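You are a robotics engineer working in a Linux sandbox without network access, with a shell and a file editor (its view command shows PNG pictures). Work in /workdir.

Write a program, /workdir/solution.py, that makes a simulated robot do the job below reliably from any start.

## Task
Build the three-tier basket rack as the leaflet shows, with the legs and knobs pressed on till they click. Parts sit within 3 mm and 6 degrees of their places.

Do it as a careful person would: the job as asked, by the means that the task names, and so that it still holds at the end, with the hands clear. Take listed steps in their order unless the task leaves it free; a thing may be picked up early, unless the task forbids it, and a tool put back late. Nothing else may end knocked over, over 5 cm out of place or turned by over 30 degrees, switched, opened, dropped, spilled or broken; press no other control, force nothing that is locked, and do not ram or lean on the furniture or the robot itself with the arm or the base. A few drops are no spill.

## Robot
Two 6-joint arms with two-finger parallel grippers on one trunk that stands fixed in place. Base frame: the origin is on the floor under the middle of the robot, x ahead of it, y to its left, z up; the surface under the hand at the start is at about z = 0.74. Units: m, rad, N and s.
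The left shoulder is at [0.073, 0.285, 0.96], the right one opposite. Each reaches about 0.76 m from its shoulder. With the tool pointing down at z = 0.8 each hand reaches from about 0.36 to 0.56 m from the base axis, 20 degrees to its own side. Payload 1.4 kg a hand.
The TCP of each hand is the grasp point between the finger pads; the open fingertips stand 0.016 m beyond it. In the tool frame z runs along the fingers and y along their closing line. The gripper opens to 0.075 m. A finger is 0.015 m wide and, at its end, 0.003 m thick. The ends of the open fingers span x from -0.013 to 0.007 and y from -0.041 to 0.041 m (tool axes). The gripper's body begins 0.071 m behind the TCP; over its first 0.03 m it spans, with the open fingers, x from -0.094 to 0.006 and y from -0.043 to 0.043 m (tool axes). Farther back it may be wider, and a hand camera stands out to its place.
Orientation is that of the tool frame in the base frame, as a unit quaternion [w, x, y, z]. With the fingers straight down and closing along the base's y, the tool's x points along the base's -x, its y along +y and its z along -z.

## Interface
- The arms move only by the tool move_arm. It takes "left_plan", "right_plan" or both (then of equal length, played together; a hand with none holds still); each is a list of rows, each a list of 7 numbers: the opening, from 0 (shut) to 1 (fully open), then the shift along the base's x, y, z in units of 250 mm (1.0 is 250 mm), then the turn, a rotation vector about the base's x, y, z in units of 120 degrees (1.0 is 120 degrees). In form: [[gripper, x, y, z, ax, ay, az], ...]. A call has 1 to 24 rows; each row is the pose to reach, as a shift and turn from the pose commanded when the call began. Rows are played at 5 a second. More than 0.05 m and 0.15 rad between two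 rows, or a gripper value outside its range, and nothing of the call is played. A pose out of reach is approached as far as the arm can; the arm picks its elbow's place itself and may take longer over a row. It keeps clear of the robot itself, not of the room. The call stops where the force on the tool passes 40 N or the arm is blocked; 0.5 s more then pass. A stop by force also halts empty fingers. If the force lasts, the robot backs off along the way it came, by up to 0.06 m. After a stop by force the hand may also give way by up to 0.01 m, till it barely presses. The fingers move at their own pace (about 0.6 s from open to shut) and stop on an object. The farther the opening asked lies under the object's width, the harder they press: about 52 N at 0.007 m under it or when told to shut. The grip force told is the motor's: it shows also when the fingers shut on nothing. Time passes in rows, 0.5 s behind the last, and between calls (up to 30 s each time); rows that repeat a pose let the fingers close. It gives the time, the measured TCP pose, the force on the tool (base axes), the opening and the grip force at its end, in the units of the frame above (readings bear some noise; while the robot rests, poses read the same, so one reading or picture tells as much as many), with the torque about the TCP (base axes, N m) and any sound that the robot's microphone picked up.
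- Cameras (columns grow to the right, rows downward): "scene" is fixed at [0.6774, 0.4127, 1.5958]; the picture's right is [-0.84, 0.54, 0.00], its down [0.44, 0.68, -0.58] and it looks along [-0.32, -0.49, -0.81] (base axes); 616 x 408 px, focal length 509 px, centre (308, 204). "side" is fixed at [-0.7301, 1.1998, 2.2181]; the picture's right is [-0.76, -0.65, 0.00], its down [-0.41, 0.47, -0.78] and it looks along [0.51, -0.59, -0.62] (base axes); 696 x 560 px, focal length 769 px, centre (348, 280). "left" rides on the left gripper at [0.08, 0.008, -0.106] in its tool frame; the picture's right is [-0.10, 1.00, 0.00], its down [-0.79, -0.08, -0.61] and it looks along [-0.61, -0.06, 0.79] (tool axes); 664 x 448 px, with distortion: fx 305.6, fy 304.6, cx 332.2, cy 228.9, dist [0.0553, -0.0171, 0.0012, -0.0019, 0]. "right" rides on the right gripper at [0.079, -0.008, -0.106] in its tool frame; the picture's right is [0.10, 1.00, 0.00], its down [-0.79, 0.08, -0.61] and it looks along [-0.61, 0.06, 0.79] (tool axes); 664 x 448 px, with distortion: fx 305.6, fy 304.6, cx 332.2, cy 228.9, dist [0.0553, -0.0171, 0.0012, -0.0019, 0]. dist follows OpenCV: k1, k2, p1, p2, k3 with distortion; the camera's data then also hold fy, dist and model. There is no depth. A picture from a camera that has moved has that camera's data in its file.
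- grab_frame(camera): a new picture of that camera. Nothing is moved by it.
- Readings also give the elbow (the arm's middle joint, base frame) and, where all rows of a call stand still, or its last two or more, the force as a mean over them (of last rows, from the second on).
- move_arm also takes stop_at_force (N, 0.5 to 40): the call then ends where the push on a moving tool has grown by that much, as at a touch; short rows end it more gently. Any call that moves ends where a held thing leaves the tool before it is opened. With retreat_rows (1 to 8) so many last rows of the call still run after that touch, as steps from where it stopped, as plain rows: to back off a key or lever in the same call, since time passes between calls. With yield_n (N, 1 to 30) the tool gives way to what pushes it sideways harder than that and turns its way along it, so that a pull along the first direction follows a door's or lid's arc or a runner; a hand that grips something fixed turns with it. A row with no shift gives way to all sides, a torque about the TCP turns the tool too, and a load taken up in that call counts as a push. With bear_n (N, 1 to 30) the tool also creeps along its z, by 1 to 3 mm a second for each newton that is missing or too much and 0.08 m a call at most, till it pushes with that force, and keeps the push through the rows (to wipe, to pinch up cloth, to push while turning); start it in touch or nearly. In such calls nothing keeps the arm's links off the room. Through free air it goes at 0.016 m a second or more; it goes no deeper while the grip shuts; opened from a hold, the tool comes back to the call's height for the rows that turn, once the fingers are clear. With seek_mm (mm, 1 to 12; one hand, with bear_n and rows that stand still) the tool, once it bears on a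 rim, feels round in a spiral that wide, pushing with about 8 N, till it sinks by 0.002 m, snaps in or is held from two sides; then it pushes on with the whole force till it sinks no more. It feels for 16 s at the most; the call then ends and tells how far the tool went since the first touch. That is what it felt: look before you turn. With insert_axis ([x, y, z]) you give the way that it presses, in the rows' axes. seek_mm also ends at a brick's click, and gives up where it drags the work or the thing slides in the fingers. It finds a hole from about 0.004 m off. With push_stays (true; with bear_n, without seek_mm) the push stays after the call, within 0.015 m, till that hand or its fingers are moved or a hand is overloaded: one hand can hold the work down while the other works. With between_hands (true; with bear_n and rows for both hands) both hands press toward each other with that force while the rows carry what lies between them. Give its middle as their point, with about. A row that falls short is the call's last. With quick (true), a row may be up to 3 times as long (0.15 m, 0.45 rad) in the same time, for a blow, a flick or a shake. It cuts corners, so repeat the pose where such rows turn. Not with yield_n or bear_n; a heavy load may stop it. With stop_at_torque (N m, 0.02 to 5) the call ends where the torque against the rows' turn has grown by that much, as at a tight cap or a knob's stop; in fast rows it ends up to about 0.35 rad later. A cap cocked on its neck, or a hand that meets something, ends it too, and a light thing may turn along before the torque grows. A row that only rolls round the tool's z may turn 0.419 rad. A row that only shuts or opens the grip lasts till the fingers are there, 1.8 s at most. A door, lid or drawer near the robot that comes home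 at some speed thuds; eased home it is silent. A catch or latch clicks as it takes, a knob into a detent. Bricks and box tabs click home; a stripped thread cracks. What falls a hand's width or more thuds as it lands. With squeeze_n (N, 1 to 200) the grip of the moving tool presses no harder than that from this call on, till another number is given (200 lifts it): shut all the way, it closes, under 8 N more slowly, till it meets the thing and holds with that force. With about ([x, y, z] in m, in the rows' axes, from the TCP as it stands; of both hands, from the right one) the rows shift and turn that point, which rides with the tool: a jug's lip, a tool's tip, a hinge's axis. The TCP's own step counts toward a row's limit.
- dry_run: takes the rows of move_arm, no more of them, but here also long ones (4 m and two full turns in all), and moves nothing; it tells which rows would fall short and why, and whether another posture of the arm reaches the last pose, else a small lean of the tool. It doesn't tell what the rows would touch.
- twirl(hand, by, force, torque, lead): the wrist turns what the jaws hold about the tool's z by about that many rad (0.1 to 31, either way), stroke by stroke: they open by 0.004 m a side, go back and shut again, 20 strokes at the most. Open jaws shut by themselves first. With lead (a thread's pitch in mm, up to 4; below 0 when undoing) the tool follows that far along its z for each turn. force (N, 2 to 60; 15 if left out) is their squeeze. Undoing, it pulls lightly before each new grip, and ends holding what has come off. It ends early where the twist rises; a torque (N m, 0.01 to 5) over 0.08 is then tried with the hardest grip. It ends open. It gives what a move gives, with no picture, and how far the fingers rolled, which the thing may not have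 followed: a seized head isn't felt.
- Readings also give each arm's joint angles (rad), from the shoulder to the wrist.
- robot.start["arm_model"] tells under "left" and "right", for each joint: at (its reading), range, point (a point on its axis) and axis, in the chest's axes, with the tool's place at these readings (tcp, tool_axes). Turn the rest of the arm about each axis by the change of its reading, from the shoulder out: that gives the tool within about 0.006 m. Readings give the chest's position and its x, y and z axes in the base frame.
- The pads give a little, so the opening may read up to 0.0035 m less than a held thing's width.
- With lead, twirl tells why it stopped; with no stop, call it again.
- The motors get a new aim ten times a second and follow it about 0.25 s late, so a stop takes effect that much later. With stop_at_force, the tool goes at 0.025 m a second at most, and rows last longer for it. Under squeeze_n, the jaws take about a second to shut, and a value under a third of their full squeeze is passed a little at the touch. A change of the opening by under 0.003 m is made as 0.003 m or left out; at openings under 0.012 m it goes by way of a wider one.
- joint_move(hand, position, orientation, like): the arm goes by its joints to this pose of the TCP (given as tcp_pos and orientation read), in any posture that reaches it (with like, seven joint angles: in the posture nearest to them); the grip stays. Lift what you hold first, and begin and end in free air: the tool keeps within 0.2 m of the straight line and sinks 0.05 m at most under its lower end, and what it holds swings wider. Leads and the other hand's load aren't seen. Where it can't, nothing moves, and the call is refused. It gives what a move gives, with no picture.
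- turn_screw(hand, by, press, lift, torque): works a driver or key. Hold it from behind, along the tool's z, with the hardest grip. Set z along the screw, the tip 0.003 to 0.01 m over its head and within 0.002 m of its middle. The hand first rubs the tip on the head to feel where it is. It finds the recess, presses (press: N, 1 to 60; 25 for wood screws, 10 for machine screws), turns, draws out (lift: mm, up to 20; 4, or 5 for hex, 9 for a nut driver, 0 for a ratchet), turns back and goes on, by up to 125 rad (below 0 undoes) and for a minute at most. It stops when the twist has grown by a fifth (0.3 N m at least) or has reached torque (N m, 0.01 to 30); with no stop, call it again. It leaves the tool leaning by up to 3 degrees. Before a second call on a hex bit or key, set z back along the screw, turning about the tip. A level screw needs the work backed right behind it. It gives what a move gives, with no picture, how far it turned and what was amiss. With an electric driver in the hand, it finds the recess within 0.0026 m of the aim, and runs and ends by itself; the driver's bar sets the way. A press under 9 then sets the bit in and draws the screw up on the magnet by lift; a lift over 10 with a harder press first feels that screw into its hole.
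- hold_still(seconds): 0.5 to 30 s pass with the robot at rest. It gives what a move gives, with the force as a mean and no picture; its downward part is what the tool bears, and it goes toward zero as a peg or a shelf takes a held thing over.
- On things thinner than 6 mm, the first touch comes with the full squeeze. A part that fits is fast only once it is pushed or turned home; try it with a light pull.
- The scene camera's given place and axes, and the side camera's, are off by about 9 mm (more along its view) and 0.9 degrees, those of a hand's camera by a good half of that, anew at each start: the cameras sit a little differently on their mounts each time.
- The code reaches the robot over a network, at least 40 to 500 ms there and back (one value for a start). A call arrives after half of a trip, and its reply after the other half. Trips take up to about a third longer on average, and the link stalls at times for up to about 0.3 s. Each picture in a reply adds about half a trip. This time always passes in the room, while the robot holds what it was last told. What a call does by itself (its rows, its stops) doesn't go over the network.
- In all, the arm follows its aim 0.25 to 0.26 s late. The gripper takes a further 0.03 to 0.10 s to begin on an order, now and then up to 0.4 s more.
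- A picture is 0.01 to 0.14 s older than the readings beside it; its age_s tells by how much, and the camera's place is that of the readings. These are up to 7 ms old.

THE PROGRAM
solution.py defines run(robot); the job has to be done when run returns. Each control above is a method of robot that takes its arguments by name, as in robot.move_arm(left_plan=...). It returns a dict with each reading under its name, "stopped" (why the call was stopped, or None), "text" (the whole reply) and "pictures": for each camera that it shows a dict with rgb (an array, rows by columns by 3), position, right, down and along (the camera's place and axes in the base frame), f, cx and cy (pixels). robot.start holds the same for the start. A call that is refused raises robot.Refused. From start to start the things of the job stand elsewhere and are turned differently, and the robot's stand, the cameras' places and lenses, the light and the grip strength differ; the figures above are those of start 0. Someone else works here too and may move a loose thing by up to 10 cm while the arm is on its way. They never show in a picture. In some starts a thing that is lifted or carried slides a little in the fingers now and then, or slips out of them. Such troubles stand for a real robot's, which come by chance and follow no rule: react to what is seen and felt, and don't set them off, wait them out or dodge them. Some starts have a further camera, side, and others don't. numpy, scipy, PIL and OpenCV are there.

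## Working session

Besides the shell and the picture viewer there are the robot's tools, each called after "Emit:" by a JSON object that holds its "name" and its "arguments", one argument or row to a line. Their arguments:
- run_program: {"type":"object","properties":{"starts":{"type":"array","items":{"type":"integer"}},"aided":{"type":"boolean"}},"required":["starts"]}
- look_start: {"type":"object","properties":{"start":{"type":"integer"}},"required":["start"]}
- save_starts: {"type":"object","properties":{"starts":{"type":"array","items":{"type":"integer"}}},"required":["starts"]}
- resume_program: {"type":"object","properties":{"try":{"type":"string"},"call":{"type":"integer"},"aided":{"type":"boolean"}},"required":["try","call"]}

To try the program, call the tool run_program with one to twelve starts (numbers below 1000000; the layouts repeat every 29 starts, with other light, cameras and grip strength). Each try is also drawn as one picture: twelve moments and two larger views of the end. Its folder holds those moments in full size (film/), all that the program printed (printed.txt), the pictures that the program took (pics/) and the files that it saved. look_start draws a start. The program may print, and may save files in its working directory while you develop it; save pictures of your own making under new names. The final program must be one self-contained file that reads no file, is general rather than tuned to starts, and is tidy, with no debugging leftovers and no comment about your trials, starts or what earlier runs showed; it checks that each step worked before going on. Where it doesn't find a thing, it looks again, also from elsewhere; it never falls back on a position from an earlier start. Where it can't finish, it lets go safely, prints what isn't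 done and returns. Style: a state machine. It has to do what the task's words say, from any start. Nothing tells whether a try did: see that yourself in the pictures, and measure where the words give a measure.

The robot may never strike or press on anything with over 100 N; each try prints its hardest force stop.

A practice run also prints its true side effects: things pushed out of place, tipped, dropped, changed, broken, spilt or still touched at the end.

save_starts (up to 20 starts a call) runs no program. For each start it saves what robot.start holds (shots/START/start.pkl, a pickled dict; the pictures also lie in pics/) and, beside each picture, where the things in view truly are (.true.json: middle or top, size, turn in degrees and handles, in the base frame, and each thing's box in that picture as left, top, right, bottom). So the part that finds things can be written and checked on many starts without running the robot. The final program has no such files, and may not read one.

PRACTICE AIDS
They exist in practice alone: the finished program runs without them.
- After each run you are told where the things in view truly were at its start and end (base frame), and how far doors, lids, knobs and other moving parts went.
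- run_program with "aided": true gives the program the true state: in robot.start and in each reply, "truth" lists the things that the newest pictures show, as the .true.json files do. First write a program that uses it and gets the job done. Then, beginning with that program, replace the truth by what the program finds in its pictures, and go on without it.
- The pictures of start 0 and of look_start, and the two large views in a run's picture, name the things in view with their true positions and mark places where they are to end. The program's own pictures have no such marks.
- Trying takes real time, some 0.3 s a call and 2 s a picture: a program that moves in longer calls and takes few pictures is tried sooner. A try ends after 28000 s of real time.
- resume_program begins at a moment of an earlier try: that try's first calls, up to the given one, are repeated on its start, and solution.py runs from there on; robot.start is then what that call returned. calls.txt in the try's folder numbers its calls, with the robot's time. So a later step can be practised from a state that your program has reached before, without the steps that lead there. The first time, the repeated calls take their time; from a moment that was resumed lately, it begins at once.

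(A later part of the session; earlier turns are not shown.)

```bash
cd /workdir && grep -h "PRINT\|PLAN" runs/023_start23/log.txt | sed 's/ [0-9]*s [0-9]*c\]/]/; s/  */ /g' | cut -c1-175 | uniq -f1 | head -75
```

```text
[59] PLAN blue cup r c0.2 at[402. -20. 768.] tilt0 -> spot r c0.2 at[ 412. -274. 768.] tilt0 grasp [ 0. 0. 28.] [ 0. 0. -1.]
[72] PLAN black knob r c0.5 at[ 484. -187. 762.] tilt0 -> spot r c0.5 at[ 476. -303. 762.] tilt0 grasp [-2. 0. 22.] [ 0. 0. -1.]
[84] PLAN green basket r c0.5 at[473. -65. 772.] tilt9 -> spot r c0.5 at[457. 17. 772.] tilt9 grasp [93. 2. 32.] [ 0. -0.16 -0.99]
[98] PLAN white leg l c0.8 at[528. 65. 759.] tilt18 -> spot l c0.7 at[496. 129. 759.] tilt18 grasp [-10. 0. 13.] [0.95 0. 0.31]
[111] PLAN RAKE leg [638. 67.] l c3.3 at[656. 60. 758.] tilt29 roll95 pull60 beyond26
[130] PLAN RAKE knob [ 742. -160.] r c3.9 at[ 758. -156. 756.] tilt50 roll-96 pull60 beyond28
[150] PLAN RAKE leg [729. 72.] l c4.3 at[708. 79. 757.] tilt41 roll96 pull60 beyond13
[169] PLAN RAKE leg [724. 79.] l c5.0 at[703. 86. 757.] tilt47 roll66 pull35 beyond13
[172] PRINT the leg can't be made out
[192] PLAN RAKE leg [604. 79.] l c3.1 at[624. 71. 758.] tilt20 roll95 pull60 beyond26
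[210] PLAN RAKE leg [725. 79.] l c4.6 at[705. 86. 757.] tilt38 roll96 pull60 beyond13
[229] PLAN RAKE leg [721. 89.] l c4.6 at[700. 95. 757.] tilt38 roll96 pull60 beyond13
[245] PLAN RAKE leg [719. 91.] l c4.5 at[698. 97. 758.] tilt35 roll95 pull60 beyond14
[263] PLAN RAKE leg [716. 91.] l c4.3 at[740. 84. 756.] tilt50 roll96 pull60 beyond36
[278] PLAN RAKE leg [707. 95.] l c4.3 at[685. 102. 759.] tilt41 roll-34 pull60 beyond14
[295] PLAN RAKE leg [708. 101.] l c4.1 at[737. 92. 756.] tilt47 roll96 pull60 beyond40
[313] PLAN RAKE leg [674. 111.] l c4.5 at[688. 107. 757.] tilt38 roll95 pull35 beyond24
[330] PLAN RAKE leg [653. 129.] r c5.2 at[645. 123. 755.] tilt53 roll99 pull35 beyond1
[335] PRINT the leg can't be made out
[354] PLAN white leg l c1.0 at[564. 89. 760.] tilt10 -> spot l c0.6 at[395. 239. 760.] tilt0 grasp [10. 0. 52.] [-1. 0. -0.]
[367] PLAN RAKE leg [654. 130.] r c5.1 at[635. 116. 755.] tilt50 roll-86 pull35 beyond13
[372] PRINT the leg can't be made out
[393] PLAN RAKE leg [651. 133.] r c5.9 at[642. 127. 755.] tilt59 roll-66 pull35 beyond1
[398] PRINT the leg can't be made out
[418] PLAN RAKE leg [653. 131.] r c6.2 at[644. 125. 754.] tilt56 roll89 pull35 beyond1
[423] PRINT the leg can't be made out
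[444] PLAN white divider r c0.3 at[ 416. -415. 784.] tilt9 -> SEAT r c0.3 at[458. -74. 782.] tilt9 grasp [-3. 0. 36.] [ 0.16 0. -0.99]
[481] PLAN white leg r c1.0 at[ 571. -192. 759.] tilt18 -> spot r c0.7 at[ 503. -217. 759.] tilt18 grasp [ 9. 0. 55.] [-0.95 0. -0.31]
[494] PLAN white leg l c1.5 at[639. 122. 757.] tilt36 -> SEAT l c3.0 at[526. 33. 839.] tilt54 grasp [ 7. 0. 57.] [-0.81 0. -0.59]
[511] PLAN white leg l c1.2 at[436. 334. 760.] tilt27 -> SEAT l c1.7 at[ 527. -146. 825.] tilt63 grasp [-11. 0. 43.] [ 0.89 0. -0.45]
[531] PLAN white leg l c0.6 at[424. 246. 760.] tilt0 -> pass l c0.2 at[456. 149. 838.] tilt40 r c0.4 at[443. 120. 844.] tilt69 -> SEAT r c0.2 at[ 412. -159. 832.] tilt18 grasp
[600] PRINT the leg won't go on
[600] PLAN white leg r c0.0 at[ 418. -154. 861.] tilt15 -> SEAT r c0.1 at[410. 27. 829.] tilt15 grasp [ 3. 0. 48.] [ 0.25 -0. -0.97]
[603] PRINT the leg has slid in the fingers
[603] PLAN white leg r c0.0 at[411. 27. 867.] tilt15 -> SEAT r c1.1 at[404. 21. 834.] tilt20 grasp [-5. -1. 52.] [ 0.35 0.01 -0.94]
[633] PLAN white leg l c0.6 at[502. 132. 760.] tilt9 -> pass l c0.3 at[364. 72. 840.] tilt45 r c0.9 at[353. 37. 851.] tilt72 -> SEAT r c0.2 at[ 410. -157. 832.] tilt18 grasp [
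[644] PRINT the right hand can't make out the leg
[644] PLAN white leg l c0.0 at[363. 73. 838.] tilt45 -> pass l c0.1 at[331. -41. 831.] tilt64 r c0.5 at[325. -73. 855.] tilt52 -> SEAT r c0.2 at[ 410. -157. 832.] tilt18 grasp
[706] PLAN yellow basket l c0.6 at[494. 250. 772.] tilt18 -> SEAT l c0.5 at[461. 27. 873.] tilt18 grasp [93. 2. 32.] [ 0. -0.31 -0.95]
[727] PLAN white divider r c0.4 at[ 451. -418. 784.] tilt18 -> SEAT r c0.3 at[465. -66. 883.] tilt18 grasp [-3. 0. 36.] [ 0.31 0. -0.95]
[748] PLAN white leg r c0.6 at[357. 84. 760.] tilt9 -> pass r c0.1 at[331. 192. 845.] tilt47 l c0.8 at[352. 218. 858.] tilt63 -> SEAT l c0.4 at[521. 30. 933.] tilt36 grasp [-1
[751] PRINT the leg can't be made out
[772] PLAN white leg r c1.0 at[ 542. -222. 760.] tilt10 -> pass r c0.5 at[366. -31. 928.] tilt24 l c0.6 at[339. -18. 920.] tilt76 -> SEAT l c0.4 at[521. 30. 933.] tilt36 grasp
[801] PLAN white leg l c0.9 at[355. 92. 760.] tilt10 -> pass l c0.3 at[336. 161. 851.] tilt54 r c0.7 at[318. 136. 861.] tilt74 -> SEAT r c0.3 at[ 531. -155. 934.] tilt27 grasp
[812] PRINT the right hand can't make out the leg
[812] PLAN white leg l c0.0 at[335. 161. 849.] tilt54 -> pass l c0.5 at[440. 197. 883.] tilt54 r c0.5 at[429. 177. 890.] tilt67 -> SEAT r c0.3 at[ 531. -155. 925.] tilt27 gras
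[855] PLAN white leg r c1.1 at[427. 68. 760.] tilt27 -> pass r c1.1 at[ 295. -196. 952.] tilt56 l c0.4 at[ 279. -163. 952.] tilt86 -> SEAT l c0.3 at[405. 24. 934.] tilt18 gras
[884] PRINT no white leg can be found
[989] PLAN red basket r c0.5 at[ 601. -297. 771.] tilt27 -> spot r c0.6 at[ 638. -324. 771.] tilt27 grasp [93. 3. 31.] [ 0. -0.45 -0.89]
[1008] PRINT no white leg can be found
[1131] PRINT Not done: white leg, red basket, white divider, black knob, black knob, black knob, black knob, blue cup, blue cup
```

```bash
cd /workdir && ls && wc -l src/*.py && cat src/m_job.py
```

```text
armdata.pkl
armdata2.pkl
build.py
cal5.py
d1.py
d2.py
d3.py
d4.py
d5.py
dimfit.py
dv.py
e1.py
ed.py
legt.py
lg.sh
mont.py
mounts.pkl
old
pics
plan29.py
runs
shots
sim.py
snap.sh
snaps
solution.py
src
start0
sv.py
t1.py
t10.py
t11.py
t12.py
t2.py
t3.py
t4.py
t5.py
t6.py
t7.py
t8.py
t9.py
tmp
   115 src/a_geom.py
   147 src/b_shape.py
   140 src/c_parts.py
   307 src/d_vision.py
   209 src/e_arm.py
   118 src/f_kinds.py
   232 src/g_find.py
   123 src/h_world.py
   285 src/i_plan.py
   188 src/j_rig.py
   236 src/k_scout.py
   332 src/l_hands.py
   442 src/m_job.py
   131 src/z_dev.py
  3005 total


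# ---------------------------------------------------------------- choosing what to do

AWKWARD = 4.3


def footprint_gap(place, points):
    """How far, seen from above, the nearest of the points lies outside a basket at this pose."""
    outside = np.abs(apply(inv(place), points)[:, :2]) - BASKET.shape.high[:2]
    return np.linalg.norm(np.maximum(outside, 0), axis=1).min()


def floor_points(kind):
    """Points that fill a kind of part as seen from above."""
    xs, ys = (np.linspace(low, high, int((high - low) / 0.02) + 2) for low, high in zip(kind.shape.low[:2], kind.shape.high[:2]))
    return np.vstack([kind.skin, [(x, y, kind.shape.middle[2]) for x in xs for y in ys]])


def cheapest(options):
    return min(filter(None, options), key=lambda option: option.cost, default=None)


def first(options):
    return next(filter(None, options), None)


class Foreman:
    """Chooses the site, the next part and the way to move it."""

    def __init__(self, world, planner, scout):
        self.world, self.planner, self.scout = world, planner, scout
        self.steps = leaflet()
        self.site = self.steps[0][0]
        self.failures, self.stuck, self.reserved = [], [], []
        self.costs = {}
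        self.area = None

    def open_seats(self):
        return [seat for step in self.steps for seat in step if not seat.part]

    def step(self):
        """The open seats of the first step that has any, the farthest from the robot first."""
        step = first([seat for seat in step if not seat.part] for step in self.steps) or []
        return sorted(step, key=lambda seat: -seat.world()[0, 3])

    def supply(self):
        """The parts that would do for this step."""
        seat = self.step()[0]
        return [part for part in self.scout.of(seat.kind, seat.colour) if not part.built and part.trust() >= SURE]

    def loose_parts(self):
        return [part for part in self.world.parts if not part.built and part.kind is not HOLDER]

    def on_site(self):
        """The parts that keep the first basket off the site."""
        return [part for part in self.loose_parts() if not self.site.part and part.colour != self.site.colour
                and footprint_gap(self.site.world(), apply(part.world(), floor_points(part.kind))) < 0.012]

    def choose_site(self):
        """Where both arms can reach all of the rack, with little in the way."""
        green = self.supply()[0]
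        others = [(part, apply(part.world(), floor_points(part.kind))) for part in self.world.parts if part is not green]

        def cost(place):
            x, y = place[:2, 3]
            total = ((x - 0.435) / 0.04) ** 4 + ((y + 0.02) / 0.07) ** 4 + (wrap(yaw_of(place) - 90 * DEG, math.pi) / (14 * DEG)) ** 2
            for part, points in others:
                room = footprint_gap(place, points)
                if part.kind is HOLDER:
                    total += max(0.1 - room, 0) * 40 + 100 * (room < 0.03)
                else:
                    total += (50 if part in self.stuck else 6 if part.kind is BASKET else 1) * (room < 0.015) + 0.4 * (room < 0.035)
            points = apply(place, floor_points(BASKET))
            return total + 30 * (~self.world.bare(points)).mean() + 2000 * max(self.world.near + 0.018 - points[:, 0].min(), 0)

        options = [flat_pose(x, y, TABLE, yaw * DEG) for x in np.arange(0.39, 0.505, 0.01) for y in np.arange(-0.15, 0.11, 0.015)
                   for yaw in (80, 90, 100)]
        self.site.place = min(options, key=cost)
        if self.area is None:
            kit = np.vstack([points for _, points in others] + [apply(place, BASKET.skin) for place in (green.place, self.site.place)])
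            self.area = ConvexHull(kit[:, :2]).equations

    def ranked(self, stances, at):
        """The stances at a part or seat, the best first; those like one that has failed are disliked."""
        for stance in stances:
            stance.at = at
            stance.cost += sum(math.exp(-(size_of(gap(stance.tool, failed.tool)) / 0.03) ** 2)
                               for failed in self.failures if failed.arm is stance.arm)
        return sorted(stances, key=lambda stance: stance.cost)

    def takes(self, part, place=None, skip=()):
        place = part.world() if place is None else place
        return self.ranked([stance for arm in self.world.arms for stance in self.planner.stances(
            arm, part.kind.grasps, place @ part.kind.spins, lift_of(part), [part, *skip])], part)

    def strokes(self, part, skip):
        return self.ranked([stroke for arm in self.world.arms for stroke in self.planner.strokes(arm, part, skip)], part)

    def puts(self, seat, skip, takes=None):
        """The stances at a seat; with takes, only those with their grasps."""
        stances = []
        for arm in self.world.arms:
            grasps = seat.kind.grasps + ([arm.grasp] if arm.held else [])
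            if takes is not None:
                grasps = list(dict.fromkeys(take.grasp for take in takes if take.arm is arm))
            if grasps:
                stances += self.planner.stances(arm, grasps, seat.world() @ seat.kind.spins, seat.rise, skip, bool(seat.parent),
                                                PRESSES[1] * seat.clicks)
        return self.ranked(stances, seat)

    def ways(self, part, seats=()):
        """The takes of a part, or else the strokes, if no loose part were in the way and these seats were filled."""
        self.world.ghosts, skip = [seat.ghost for seat in seats], self.loose_parts()
        ways = self.takes(part, skip=skip)
        if part.parent is None and (not ways or ways[0].cost > 4):
            ways = sorted(ways + self.strokes(part, skip), key=lambda way: way.cost)
        self.world.ghosts = []
        return ways

    def effort(self, part, seats=()):
        """The cost of the best of these ways."""
        key = (part.middle() // 0.005).tobytes(), (self.site.place // 0.01).tobytes(), len(self.open_seats()) - len(seats)
        if key not in self.costs:
            self.costs[key] = min([way.cost + 3 * isinstance(way, Stroke) for way in self.ways(part, seats)] + [99])
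        return self.costs[key]

    def before(self, part):
        """The open seats that are filled before the last such part is needed, and the open seats of that part's step."""
        seats = self.open_seats()
        last = max(k for k, seat in enumerate(seats) if seat.takes(part))
        return seats[:last], next([seat for seat in step if not seat.part] for step in self.steps if seats[last] in step)

    def urgent(self):
        """The parts that are too far to be gripped, or that the rack is about to shut off."""
        found = []
        for part in self.loose_parts():
            if part.trust() >= SURE and any(seat.takes(part) for seat in self.open_seats()):
                now, later = self.effort(part), self.effort(part, self.before(part)[0] if part in self.supply() else self.step())
                if later > max(2.5, now + 0.8) or now > 4 and self.site.part:
                    found.append(part)
        return sorted(found, key=lambda part: (part in self.supply(), self.effort(part)))

    def next_seats(self):
        """The far seats of this step, but for those where a part would be in the way."""
        step = self.step()
        return [seat for seat in step if seat.world()[0, 3] > step[0].world()[0, 3] - 0.06 and not self.on_site()
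                and all(way.clearance(seat.kind.shape, seat.world()) > 4 * MM for way in self.reserved)]

    def bring(self, takes):
        """The best plan that takes a part straight to one of the next seats."""
        takes = [take for take in takes if take.at in self.supply()]
        skip = [take.at for take in takes[:1] if take.at is take.arm.held or not self.site.part]
        return cheapest(self.planner.connect(seat.kind, takes, self.puts(seat, skip), skip) for seat in self.next_seats() if takes)

    def deliver(self, takes):
        """The same; but where that is awkward, a plan that lays the part where it can be taken better."""
        plan = self.bring(takes)
        part = plan.take.at if plan else first(take.at for take in takes if take.at in self.supply())
        if not part or part.kind is DIVIDER or not self.next_seats() or plan and (plan.cost < AWKWARD or part.moves > 2):
            return plan
        takes = [take for take in takes if take.at is part]
        return self.set_aside(part, takes, [], self.next_seats(), plan.cost + 2 if plan else 20, np.inf) or plan

    def spots(self, part, rest, teams):
        """Free places for a part on the bench, among the kit and near an arm of each team, with their costs; the best first."""
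        count = 500
        centres = np.vstack([RANDOM.uniform([0.26, -0.55], [0.62, 0.5], (2 * count, 2)), RANDOM.normal(part.middle()[:2], 0.08, (count, 2))])
        places = poses(np.c_[centres, np.full(3 * count, TABLE)], turns(RANDOM.uniform(0, 2 * math.pi, 3 * count), 2)) @ rest
        points = floor_points(part.kind) @ np.swapaxes(places[:, :3, :3], 1, 2) + places[:, None, :3, 3]
        points[..., 2] = TABLE + 0.012
        others = cKDTree(np.vstack([apply(other.world(), floor_points(other.kind))[:, :2]
                                    for other in self.world.standing() if other is not part]))
        ok = self.world.bare(points).all(1) & (points[..., 0].min(1) > self.world.near + 0.025)
        ok &= others.query(places[:, :2, 3])[0] > 0.016
        spots = []
        for place, own in zip(places[ok], points[ok]):
            room = others.query(own[:, :2])[0].min() - 0.008
            off_site = footprint_gap(self.site.world(), own)
            if room > 0.008 and off_site > 0.03 and (room := min(room, self.world.foreign(own).min() - 0.01)) > 0.008:
                outside = (own[:, :2] @ self.area[:, :2].T + self.area[:, 2]).max()
                reaches = np.array([min(np.linalg.norm((place[:3, 3] - arm.foot)[:2]) for arm in arms) for arms in teams if arms])
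                spots.append((0.02 / min(room, 0.04) + 0.05 / min(off_site, 0.1) + 2 * off_site + 25 * max(outside, 0)
                              + ((reaches.max() - 0.36) / 0.2) ** 2 + 10 * (~self.world.clean(own)).mean() ** 0.5, place))
        spots.sort(key=lambda spot: spot[0])
        return (spot for spot in spots if all(way.clearance(part.shape, spot[1]) > 8 * MM for way in self.reserved))

    def set_aside(self, part, takes, filled, seats, least=np.inf, fine=5):
        """A plan, cheaper than least, that lays a part on a free spot. When some seats have been filled, it must be
        possible to take it there; there is a fine unless it can then go straight to one of the other seats."""
        kind, best = part.kind, None
        ghosts = self.world.ghosts = [seat.ghost for seat in filled]
        later = [put for seat in seats for put in self.puts(seat, self.loose_parts() + [part, seat.ghost])]
        self.world.ghosts = []
        for arm in dict.fromkeys(put.arm for put in later):
            for count, (cost, place) in enumerate(self.spots(part, kind.rests[0], [{take.arm for take in takes}, [arm]])):
                if count > 30 or cost + (3.5 if count < 10 else 5.5) > least:
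                    break
                plan = self.planner.connect(kind, takes, self.puts(Seat(kind, part.colour, place), [part], takes), [part], False)
                if plan and cost + plan.cost < least:
                    self.world.ghosts = ghosts
                    again = self.takes(part, place)
                    self.world.ghosts = []
                    then = self.planner.connect(kind, again, later, [part], False)
                    cost += plan.cost + (then.cost if then else again[0].cost + fine if again else np.inf)
                    if cost < least:
                        best, least = plan, cost
        log("aside", kind.name, least)
        return best

    def put_down(self, holding):
        """A plan that leaves a held part on the bench anyhow."""
        part, kind = holding.at, holding.at.kind
        for rest in kind.rests[:1 if kind is BASKET else None] + [kind.resting(holding.place[:3, :3])]:
            for _, place in itertools.islice(self.spots(part, rest, [[holding.arm]]), 100):
                puts = self.puts(Seat(kind, part.colour, place), [part], [holding])
                if puts:
                    return Plan(holding, puts[0])
        return None

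    def blockers(self, way):
        return [part for part in self.loose_parts() if part is not way.at and way.clearance(part.shape, part.world()) < 4 * MM]

    def move(self, part):
        """A plan that takes a part toward its seat if it is due, or else to a better spot, or else rakes it nearer."""
        takes = [take for take in self.takes(part) if take.cost < self.effort(part) + 2]
        plan = self.deliver(takes)
        if takes and not plan and part.kind is not DIVIDER and part.moves < 5:
            plan = self.set_aside(part, takes, *self.before(part))
        if not plan and part.parent is None and self.effort(part) > 2.5:
            plan = first(Plan(stroke) for stroke in self.strokes(part, [part]))
        return plan

    def clear_way(self, part, depth):
        """A plan that moves a part that keeps the hands from this one."""
        ways = {}
        for way in self.ways(part):
            ways.setdefault(tuple(self.blockers(way)), way)
        costs = {key: way.cost + sum(3 if other.kind is BASKET else 1.5 for other in key) for key, way in ways.items() if key}
        for key in sorted(costs, key=costs.get)[:4]:
            self.reserved.append(ways[key])
            plan = first(self.shift(other, depth - 1) for other in key if all(other is not way.at for way in self.reserved))
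            self.reserved.pop()
            if plan:
                return plan
        return None

    def shift(self, part, depth=2):
        return self.move(part) or (self.clear_way(part, depth) if depth else None)

    def clear_site(self):
        """A plan that takes a part off the site. Where none of them can be moved, another site is chosen."""
        for _ in range(3):
            parts = sorted(self.on_site(), key=lambda part: (part.kind is not BASKET, self.effort(part)))
            plan = first(self.shift(part) for part in parts)
            if plan or not parts:
                return plan
            self.stuck += parts
            self.choose_site()
        return None

    def plan(self):
        """The next move of a part, or None."""
        supply = sorted(self.supply(), key=self.effort)
        return (first(self.shift(part) for part in self.urgent()) or self.clear_site()
                or self.deliver(sorted((take for part in supply for take in self.takes(part)), key=lambda take: take.cost))
                or first(self.shift(part) for part in supply))

    def replan(self, holding, persist):
        """What to do with a part that is in the hand: go on to its seat, or lay it down to take it anew."""
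        part, plan = holding.at, self.bring([holding])
        if plan and (part.kind is DIVIDER or persist and part.kind.firm(holding.grasp) and plan.cost < AWKWARD):
            return plan
        return self.set_aside(part, [holding], *self.before(part)) or self.put_down(holding) or plan


# ---------------------------------------------------------------- the state machine

PATIENCE = 12


class Job:
    """Each state is a method that returns the next state."""

    def __init__(self, robot):
        self.rig = Rig(robot)
        self.world = World(self.rig.arms)
        planner = Planner(self.world)
        self.mover = Mover(self.rig, planner)
        self.scout = Scout(self.rig, self.world, self.mover)
        self.hands = Hands(self.rig, self.world, planner, self.mover, self.scout)
        self.foreman = Foreman(self.world, planner, self.scout)
        self.plan = self.stance = self.trouble = None
        self.looks = self.troubles = self.detours = 0

    def run(self, state):
        while state:
            checkpoint(self, state)
            try:
                state = state()
            except Trouble as trouble:
                print(trouble)
                self.trouble, self.troubles = trouble, self.troubles + 1
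                state = self.recover if self.troubles < PATIENCE else self.give_up

    def holder(self):
        return next((arm for arm in self.rig.arms if arm.held), None)

    def survey(self):
        self.scout.survey()
        self.looks = 12
        return self.decide

    def search(self):
        log("missing", [(k.name, c) for k, c in self.scout.missing()])
        self.looks -= 1
        self.scout.search()
        return self.decide

    def decide(self):
        seat, self.stance, self.trouble = first(self.foreman.step()), None, None
        if self.holder():
            self.plan = self.foreman.replan(self.hands.holding(self.holder()), self.troubles % 3 > 0)
            if not self.plan:
                return self.give_up
            describe(self.plan)
            return self.hand_over if self.plan.give else self.put
        if not seat:
            return self.finish
        if self.looks > 0 and self.scout.missing():
            return self.search
        if not self.foreman.supply():
            self.looks = 5
            raise Trouble(f"no {seat.colour} {seat.kind.name} can be found")
        if seat is self.foreman.site and (self.troubles or not self.detours):
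            self.foreman.choose_site()
            log("site", self.foreman.site.place[:2, 3], yaw_of(self.foreman.site.place) / DEG)
        self.plan = self.foreman.plan() if self.detours < 2 * PATIENCE else None
        if not self.plan:
            self.scout.doubt(self.foreman.supply()[0])
            self.looks = 4
            raise Trouble(f"there is no way to bring a {seat.colour} {seat.kind.name} to its place")
        describe(self.plan)
        return self.take if self.plan.put else self.rake

    def rake(self):
        self.stance, self.looks, self.detours = self.plan.take, max(self.looks, 4), self.detours + 1
        self.hands.rake(self.stance)
        return self.decide

    def take(self):
        self.stance = self.plan.take
        self.hands.take(self.stance)
        return self.hand_over if self.plan.give else self.put

    def hand_over(self):
        self.stance = None
        self.hands.hand_over(self.plan.give, self.plan.receive)
        return self.put

    def put(self):
        self.stance = self.plan.put
        arm, part, seat = self.stance.arm, self.plan.take.at, self.stance.at
        if seat.parent:
            self.hands.mate(self.stance)
            if seat.clicks:
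                self.built(seat, part)
            self.hands.let_go(arm)
            return self.check
        self.hands.lay(self.stance)
        self.detours, part.moves = self.detours + 1, part.moves + 1
        if seat is self.foreman.site:
            seat.place = BASKET.level(part.place, seat.place)
            self.built(seat, part)
        return self.decide

    def check(self):
        """A part that clicked is home; any other must be seen on its seat."""
        arm, part, seat = self.plan.put.arm, self.plan.take.at, self.plan.put.at
        for attempt in range(3 * (not seat.part)):
            if attempt or isinstance(self.trouble, Lost):
                arm.trim = np.eye(4)
                self.scout.face(arm, seat.ghost)
            seated = self.hands.check(arm, part, seat)
            if seated:
                self.built(seat, part)
            if seated is not None:
                break
        if not seat.part:
            if seated is None:
                self.scout.forget(part)
            raise Trouble(f"the {seat.kind.name} isn't on its seat")
        return self.decide

    def built(self, seat, part):
        seat.part, part.built, part.parent, part.place = part, True, seat, np.eye(4)
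        self.troubles = self.detours = 0
        self.foreman.failures.clear()

    def recover(self):
        trouble, self.looks = self.trouble, max(self.looks, 8)
        if not self.world.parts:
            return self.survey
        if isinstance(trouble, Slipped):
            self.scout.forget(trouble.part)
            self.mover.glide(trouble.arm, raised(trouble.arm.node.place, 0.03))
        elif isinstance(trouble, Lost):
            arm = self.plan.put.arm
            self.mover.glide(arm, raised(arm.node.place, 0.03))
            self.mover.park(arm)
            self.scout.refind(self.plan.put.at.parent)
            return self.decide if arm.held else self.check
        if self.stance and not isinstance(trouble, Slipped):
            self.foreman.failures.append(self.stance)
        return self.decide

    def give_up(self):
        """Lay down what is held, if there is a place for it."""
        plan = self.holder() and self.foreman.put_down(self.hands.holding(self.holder()))
        try:
            if plan:
                self.hands.lay(plan.put)
        except Trouble as trouble:
            print(trouble)
        return self.finish

    def finish(self):
        for arm in self.rig.arms:
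            try:
                if arm.held:
                    self.world.remove(arm.held)
                    self.hands.let_go(arm)
                self.mover.park(arm)
            except Trouble as trouble:
                print(trouble)
        undone = [f"{seat.colour} {seat.kind.name}" for seat in self.foreman.open_seats()]
        print("Not done: " + ", ".join(undone) if undone else "The rack is built.")


def run(robot):
    job = Job(robot)
    job.run(job.survey)
```

```bash
cd /workdir && cat src/l_hands.py
```

```text
# ---------------------------------------------------------------- the rack

PITCH = 101.2 * MM
STUD = 12 * MM
HOVER = 20 * MM
PRESSES = (19, 23, 27, 31)


class Seat(Node):
    """Where a part is to go. Over the last `depth` of its way down it slides on to what is there. A cup is brought
    in sideways, along its seat's y, till it leans on the wall."""

    def __init__(self, kind, colour, place, parent=None, depth=0.0):
        super().__init__(place, parent)
        self.kind, self.colour, self.depth = kind, colour, depth
        self.ghost = Part(kind, colour, np.eye(4), self)
        self.part = None
        self.rise = depth + HOVER * (1.5 if kind is BASKET and parent else 1)
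        self.clicks = parent is not None and kind in (LEG, KNOB)
        self.sideways = EY * (parent is not None and kind is CUP)

    def takes(self, part):
        return (self.kind, self.colour) == (part.kind, part.colour)

    def over(self, height, short=0.0):
        return raised(self.world() @ pose(-short * self.sideways), height)


def leaflet():
    """The leaflet's steps, each a list of seats. The first seat is the rack's site on the bench."""
    steps, basket = [], None
    for colour, post in (("green", (LEG, "white")), ("yellow", (LEG, "white")), ("red", (KNOB, "black"))):
        basket = Seat(BASKET, colour, pose(PITCH * EZ), basket, STUD if basket else 0.0)
        steps += [[basket], [Seat(DIVIDER, "white", flat_pose(0, 0, FLOOR, 90 * DEG), basket, 36 * MM)],
                  [Seat(*post, pose(point), basket, STUD) for point in POSTS]]
    return steps + [[Seat(CUP, "blue", flat_pose(end * 113 * MM, 0, 0, end * 90 * DEG), basket, 16 * MM) for end in (-1, 1)]]


# ---------------------------------------------------------------- what the hands do

ARM_PLAY = np.array([1.5 * MM] * 3 + [0.3 * DEG] * 3)
PINCH_PLAY = np.array([3 * MM, 0.4 * MM, 3 * MM, 0.7 * DEG, 4 * DEG, 0.7 * DEG])


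SLIDES = lattice((9, 0.75), 0, (9, 1.5), 0, (15, 1.875), 0)
WIDE_SLIDES = lattice((24, 1.5), 0, (24, 3), 0, (60, 3.75), 0)
SHIFTS = lattice((9, 1), (9, 1), (9, 1.5), 0, 0, 0)
SKIDS = lattice((24, 1.5), (24, 1.5), 0, 0, 0, (6, 1.5))


def lift_of(part):
    return 0.03 if part.world()[2, 3] > TABLE + 4 * MM and part.kind in (DIVIDER, BASKET, CUP) else 0.02


def size_of(way):
    """The length of a nudge, a degree counting about as much as a millimetre."""
    return np.linalg.norm(way * [1, 1, 1, 0.05, 0.05, 0.05])


class Hands:
    def __init__(self, rig, world, planner, mover, scout):
        self.rig, self.world, self.planner, self.mover, self.scout = rig, world, planner, mover, scout

    def take(self, stance):
        """Look at a part from close by, grip it and lift it."""
        arm, grasp, part = stance.arm, stance.grasp, stance.at
        arm.trim = np.eye(4)
        for _ in range(3):
            before = stance.tool
            self.mover.travel(arm, arm.angles(backed(before, STANDOFF)), grasp.opening, shake=0.75)
            self.scout.focus(arm, part)
            place = part.kind.nearest_spin(part.world(), stance.place)
            stances = self.planner.stances(arm, [grasp], place[None], lift_of(part), [part])
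            if not stances:
                raise Trouble(f"there is no room to grip the {part.kind.name} that way")
            stance = stances[0]
            log("restance", gap(stance.tool, before) * S6)
            if size_of(gap(stance.tool, before)) < 8 * MM:
                break
        lift = lift_of(part)
        self.close(arm, part, grasp, stance.place)
        self.mover.glide(arm, raised(arm.node.place, lift))
        arm.trim = np.eye(4)
        arm.update()
        if part.kind is BASKET:
            self.find_held(self.rig.look(arm), arm)

    def rake(self, stroke):
        """Look at a part from close by, rake it nearer and look for it again."""
        arm, part = stroke.arm, stroke.at
        arm.trim = np.eye(4)
        self.rig.grip(arm, 0.0)
        self.mover.travel(arm, stroke.sweep[1], shake=0.75)
        self.scout.focus(arm, part, 0.4)
        strokes = self.planner.strokes(arm, part, [part])
        if not strokes:
            raise Trouble(f"there is no room to rake the {part.kind.name} nearer")
        stroke = min(strokes, key=lambda new: new.cost + 30 * size_of(gap(new.tool, stroke.tool)))
        self.mover.travel(arm, stroke.sweep[1], shake=0.75)
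        self.scout.forget(part)
        self.mover.glide(arm, *stroke.tools[1:3], step=4 * MM)
        log("raked", gap(arm.node.place, stroke.tools[2]) * S6, arm.force)
        self.mover.glide(arm, stroke.tools[3], shake=0.75)
        self.scout.observe(self.rig.look(arm))

    def close(self, arm, part, grasp, place):
        """Move in and shut the fingers on a part that is at this pose."""
        self.mover.glide(arm, backed(place @ grasp.tool, 0.025), place @ grasp.tool, shake=0.625)
        log("at grasp", gap(arm.node.place, place @ grasp.tool) * S6)
        self.rig.grip(arm, 0.0)
        log("closed", arm.width * 1e3, grasp.width * 1e3)
        if not max(grasp.width - 4.5 * MM, MM) < arm.width < grasp.width + 2 * MM:
            self.rig.grip(arm, grasp.opening)
            self.mover.glide(arm, backed(arm.node.place, STANDOFF))
            raise Trouble(f"the fingers didn't get the {part.kind.name}")
        self.world.remove(part)
        self.world.parts.append(part)
        part.credit(1.0)
        off = gap(inv(arm.node.place) @ place @ grasp.tool, np.eye(4))
        arm.pinch.place = nudge(np.eye(4), off * [1, 0, 1, 0, 1, 0])
        part.place, part.parent = inv(grasp.tool), arm.pinch
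        arm.held, arm.grasp = part, grasp

    def hand_over(self, give, receive):
        """One hand holds the part out, and the other takes it."""
        giver, taker, part = give.arm, receive.arm, give.arm.held
        self.mover.travel(giver, give.q, shake=0.75)
        self.sight(giver)
        taker.trim = np.eye(4)
        place = part.kind.nearest_spin(part.world(), receive.place)
        self.mover.travel(taker, taker.angles(backed(place @ receive.grasp.tool, STANDOFF)), receive.grasp.opening, shake=0.75)
        view = self.rig.look(taker)
        before = giver.node.place  # DEV
        seen = locate(view, [part], {giver.node: 1.5 * ARM_PLAY}, self.world.bodies(), (SHIFTS, 3))
        log("  pass fit", gap(giver.node.place, before) * S6, f"shown {seen.shown:.2f} score {seen.score:.2f} edges {seen.edges:.2f}")
        show(view, [part])
        if seen.edges < MADE_OUT:
            raise Trouble(f"the {taker.side} hand can't make out the {part.kind.name}")
        giver.trim = giver.node.place @ inv(giver.tool(giver.q))
        self.close(taker, part, receive.grasp, part.kind.nearest_spin(part.world(), receive.place))
        self.let_go(giver)
        self.mover.park(giver)

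    def let_go(self, arm):
        """Open the fingers and draw them back."""
        arm.held, arm.sag = None, SAG
        self.rig.grip(arm, arm.grasp.opening)
        self.mover.glide(arm, backed(arm.node.place, STANDOFF))

    def holding(self, arm):
        """The stance of an arm with the grasp that it turns out to have."""
        part = arm.held
        arm.grasp = Grasp(inv(arm.pinch.place @ part.place), arm.grasp.width, 0)
        arm.pinch.place, part.place = np.eye(4), inv(arm.grasp.tool)
        stance = Stance(arm, arm.grasp, part.world(), arm.q, 0)
        stance.at = part
        return stance

    def find_held(self, view, arm):
        """Find how the part lies in the fingers, and say whether it could be made out."""
        part, before = arm.held, arm.pinch.place
        searches = (3, 30, SLIDES, WIDE_SLIDES) if part.kind is BASKET else (SLIDES, WIDE_SLIDES)
        seen = locate(view, [part], {arm.pinch: PINCH_PLAY}, self.world.bodies(), searches)
        log("  held", part.kind.name, f"shown {seen.shown:.2f} score {seen.score:.2f} edges {seen.edges:.2f}", gap(arm.pinch.place, before) * S6)
        if size_of(gap(arm.pinch.place, np.eye(4))) > 9 * MM:
            show(view, [part], self.world.bodies())
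            raise Trouble(f"the {part.kind.name} has slid in the fingers")
        return seen.edges > MADE_OUT

    def find_rack(self, view, arm, basket):
        """Find where the hand is by a basket of the rack. Returns the play of what was moved, and the parts to see."""
        free = {basket.chain()[-1]: loose(3 * MM, 2 * DEG, 0.01 * MM, 0.01 * DEG), arm.node: ARM_PLAY}
        free.setdefault(basket, loose(0.5 * MM, 0.3 * DEG, 0.5 * MM, 0.3 * DEG))
        parts = sorted((part for part in self.world.parts if part.built and basket in part.chain()),
                       key=lambda part: part is not basket.part)
        priors = [node.place for node in free]  # DEV
        seen = locate(view, parts[:1], free, self.world.bodies(), (12, 3, 30, SKIDS))
        log("  rack", f"shown {seen.shown:.2f} score {seen.score:.2f} edges {seen.edges:.2f}", [gap(n.place, p) * S6 for n, p in zip(free, priors)])
        if seen.edges < MADE_OUT:
            show(view, parts, self.world.bodies())
            raise Lost(f"the {basket.colour} basket isn't where it was")
        return free, parts

    def sight(self, arm, seat=None, held=True):
        """Find in a picture how the part lies in the fingers, and where the hand is by the basket that has the seat."""
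        view = self.rig.look(arm)
        if held and not self.find_held(view, arm):
            show(view, [arm.held], self.world.bodies())
            raise Trouble(f"the {arm.held.kind.name} in the fingers can't be made out")
        free, bodies = self.find_rack(view, arm, seat.parent) if seat else ({}, [])
        if held:
            free[arm.pinch], bodies = PINCH_PLAY, [arm.held] + bodies
        Fit([view], free, bodies, self.world.bodies(), reach=3)
        arm.trim = arm.node.place @ inv(arm.tool(arm.q))
        show(view, bodies, self.world.bodies())

    def tool_for(self, arm, place):
        """The tool's pose that has the held part at a pose that looks like this one."""
        return arm.held.kind.nearest_spin(place, arm.held.world()) @ inv(arm.pinch.place @ arm.held.place)

    def miss(self, arm, place):
        return gap(arm.held.world(), arm.held.kind.nearest_spin(place, arm.held.world()))

    def hover(self, stance):
        """Carry the part to just over its seat."""
        arm, seat = stance.arm, stance.at
        place = seat.kind.nearest_spin(seat.over(seat.rise, 12 * MM), stance.place)
        self.mover.travel(arm, arm.angles(place @ inv(arm.pinch.place @ arm.held.place)), shake=1.0)
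        if seat.kind is BASKET and not arm.adrift:
            arm.sag = arm.q - arm.aim

    def lay(self, stance):
        """Set the held part down on the bench."""
        arm, part, seat = stance.arm, stance.arm.held, stance.at
        self.hover(stance)
        self.find_held(self.rig.look(arm), arm)
        self.mover.glide(arm, self.tool_for(arm, seat.over(4 * MM)))
        self.mover.glide(arm, self.tool_for(arm, seat.over(-1.5 * MM)), shake=0.5, step=3 * MM)
        log("laid", self.miss(arm, seat.world()) * S6)
        if self.miss(arm, seat.world())[2] > 7 * MM:
            self.withdraw(arm, seat)
            raise Trouble(f"something lies under the {part.kind.name}")
        part.place, part.parent = part.kind.level(part.world(), part.kind.nearest_spin(seat.world(), part.world())), None
        self.let_go(arm)
        self.scout.focus(arm, part)

    def peek(self, arm, seat):
        """Look past a held basket, from wherever nearby most of the rack's top shows."""
        view, centre = self.rig.look(arm), self.tool_for(arm, seat.over(seat.rise))
        others, here, options = self.world.bodies(), arm.node.place, []
        below = [part for part in self.world.parts if part.built and seat.parent in part.chain()]
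        for shift in ring(0, 0, 0, 0.04, 8):
            tool = pose(shift) @ centre
            q, slack = arm.solve(inv(arm.trim) @ tool)
            if slack > 0.05 and self.world.room(*arm.balls(q, arm.width, arm.load())) > 6 * MM:
                arm.node.place = tool
                options.append((sum(len(view.outline(part, others)[0]) for part in below), tool))
        arm.node.place = here
        log("peek", [count for count, _ in options])
        self.mover.glide(arm, max(options, key=lambda option: option[0], default=(0, centre))[1], shake=1.0)
        self.sight(arm, seat)
        self.mover.glide(arm, self.tool_for(arm, seat.over(seat.rise - 5 * MM)))

    def align(self, arm, seat, dither):
        """Bring the part to just over where it starts to slide on."""
        for _ in range(3):
            self.mover.glide(arm, self.tool_for(arm, dither @ seat.over(seat.depth + 4 * MM, 5 * MM)), shake=1.0)
            sag = arm.q - arm.aim
            self.sight(arm, None if seat.kind is BASKET else seat)
            miss = self.miss(arm, dither @ seat.over(seat.depth + 4 * MM, 5 * MM))
            log("aligned", miss * S6)
            if size_of(miss * [1, 1, 0.3, 0.5, 0.5, 1]) < 1.1 * MM:
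                break
            arm.sag = (arm.sag + sag) / 2

    def enter(self, arm, seat, dither):
        """Lower the part gently and say whether it went on."""
        tools = [self.tool_for(arm, dither @ seat.over(height, -2 * MM)) for height in (seat.depth + 3 * MM, seat.depth - 6 * MM, 0)]
        self.mover.glide(arm, *tools, step=2.5 * MM if seat.depth < 0.02 else 4 * MM)
        log("down", self.miss(arm, seat.world()) * S6, arm.force)
        point = (arm.node.place[:3, 3] + seat.world()[:3, 3]) / 2 if seat.kind is BASKET else seat.world()[:3, 3]
        self.rig.push(arm, arm.angles(tools[-1]), point, -3.5 * EZ, shake=0.7)
        log("nudged", self.miss(arm, seat.world()) * S6, arm.force)
        self.sight(arm, None if seat.kind is BASKET else seat, held=not seat.clicks and seat.kind is not DIVIDER)
        miss = self.miss(arm, seat.world())
        log("seen", miss * S6)
        return np.linalg.norm(miss[:3]) < 6 * MM and np.linalg.norm(miss[3:]) < (2.5 if seat.kind is BASKET else 7) * DEG

    def slide_on(self, arm, seat):
        """Try till the part goes on, each time a little aside of the last."""
        clicks = self.rig.clicks
        for attempt in range(5):
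            dither = pose(min(attempt, 1) * 1.2 * MM * ring(0, 0, 0, 1, 4)[attempt % 4])
            self.sight(arm, None if seat.kind is BASKET else seat)
            if seat.kind is BASKET:
                self.peek(arm, seat)
            self.align(arm, seat, dither)
            if self.enter(arm, seat, dither) or seat.clicks and self.rig.clicks > clicks:
                return
            self.withdraw(arm, seat)
        raise Trouble(f"the {seat.kind.name} won't go on")

    def withdraw(self, arm, seat):
        height = seat.rise - max(self.miss(arm, seat.world())[2], 0)
        if height > 3 * MM:
            self.mover.glide(arm, raised(arm.node.place, height), shake=0.75)

    def press(self, arm, seat, clicks):
        """Press harder and harder till the part clicks. The push leans toward the rack's middle, lest the rack tip."""
        point, site = seat.world()[:3, 3], seat.chain()[-1].world()[:3, 3]
        way = unit(unit((site - point) * [1, 1, 0]) * 0.1 - EZ)
        q = arm.angles(raised(arm.node.place, -self.miss(arm, seat.world())[2]))
        for force in PRESSES:
            self.rig.push(arm, q, point, force * way)
            log("pressed", force, self.rig.clicks - clicks, self.miss(arm, seat.world()) * S6)
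            if self.rig.clicks > clicks:
                return
        raise Trouble(f"the {seat.kind.name} doesn't click")

    def mate(self, stance):
        """Slide the held part on to its seat, press it home if it is to click, and let go."""
        arm, part, seat = stance.arm, stance.arm.held, stance.at
        self.hover(stance)
        clicks = self.rig.clicks
        try:
            self.slide_on(arm, seat)
            if seat.clicks:
                self.press(arm, seat, clicks)
        except Trouble:
            if not (seat.clicks and self.rig.clicks > clicks):
                if arm.held:
                    self.withdraw(arm, seat)
                raise
        part.place, part.parent = seat.kind.nearest_spin(seat.world(), part.world()), None
        arm.held = None

    def check(self, arm, part, seat):
        """Whether a picture shows the part on its seat; None if it doesn't show the part."""
        view, others = self.rig.look(arm), self.world.bodies()
        free, bodies = ({}, []) if seat.kind is BASKET else self.find_rack(view, arm, seat.parent)
        part.place = seat.kind.nearest_spin(seat.world(), part.place)
        play = loose(2 * MM, 2 * DEG, 2 * MM, 2 * DEG)
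        seen = locate(view, [part], {part: play}, others, (3, SHIFTS) + (30,) * (part.colour != "white"))
        Fit([view], {part: play, **free}, [part] + bodies, others, reach=3)
        miss = gap(part.place, seat.kind.nearest_spin(seat.world(), part.place))
        log("CHECK", part.kind.name, f"shown {seen.shown:.2f} score {seen.score:.2f} edges {seen.edges:.2f}", miss * S6)
        show(view, [part] + bodies, others)
        if seen.edges > MADE_OUT:
            return bool(np.abs(miss[:3]).max() < 4 * MM and np.abs(miss[3:]).max() < (2 if seat.kind is BASKET else 5) * DEG)
        return None
```

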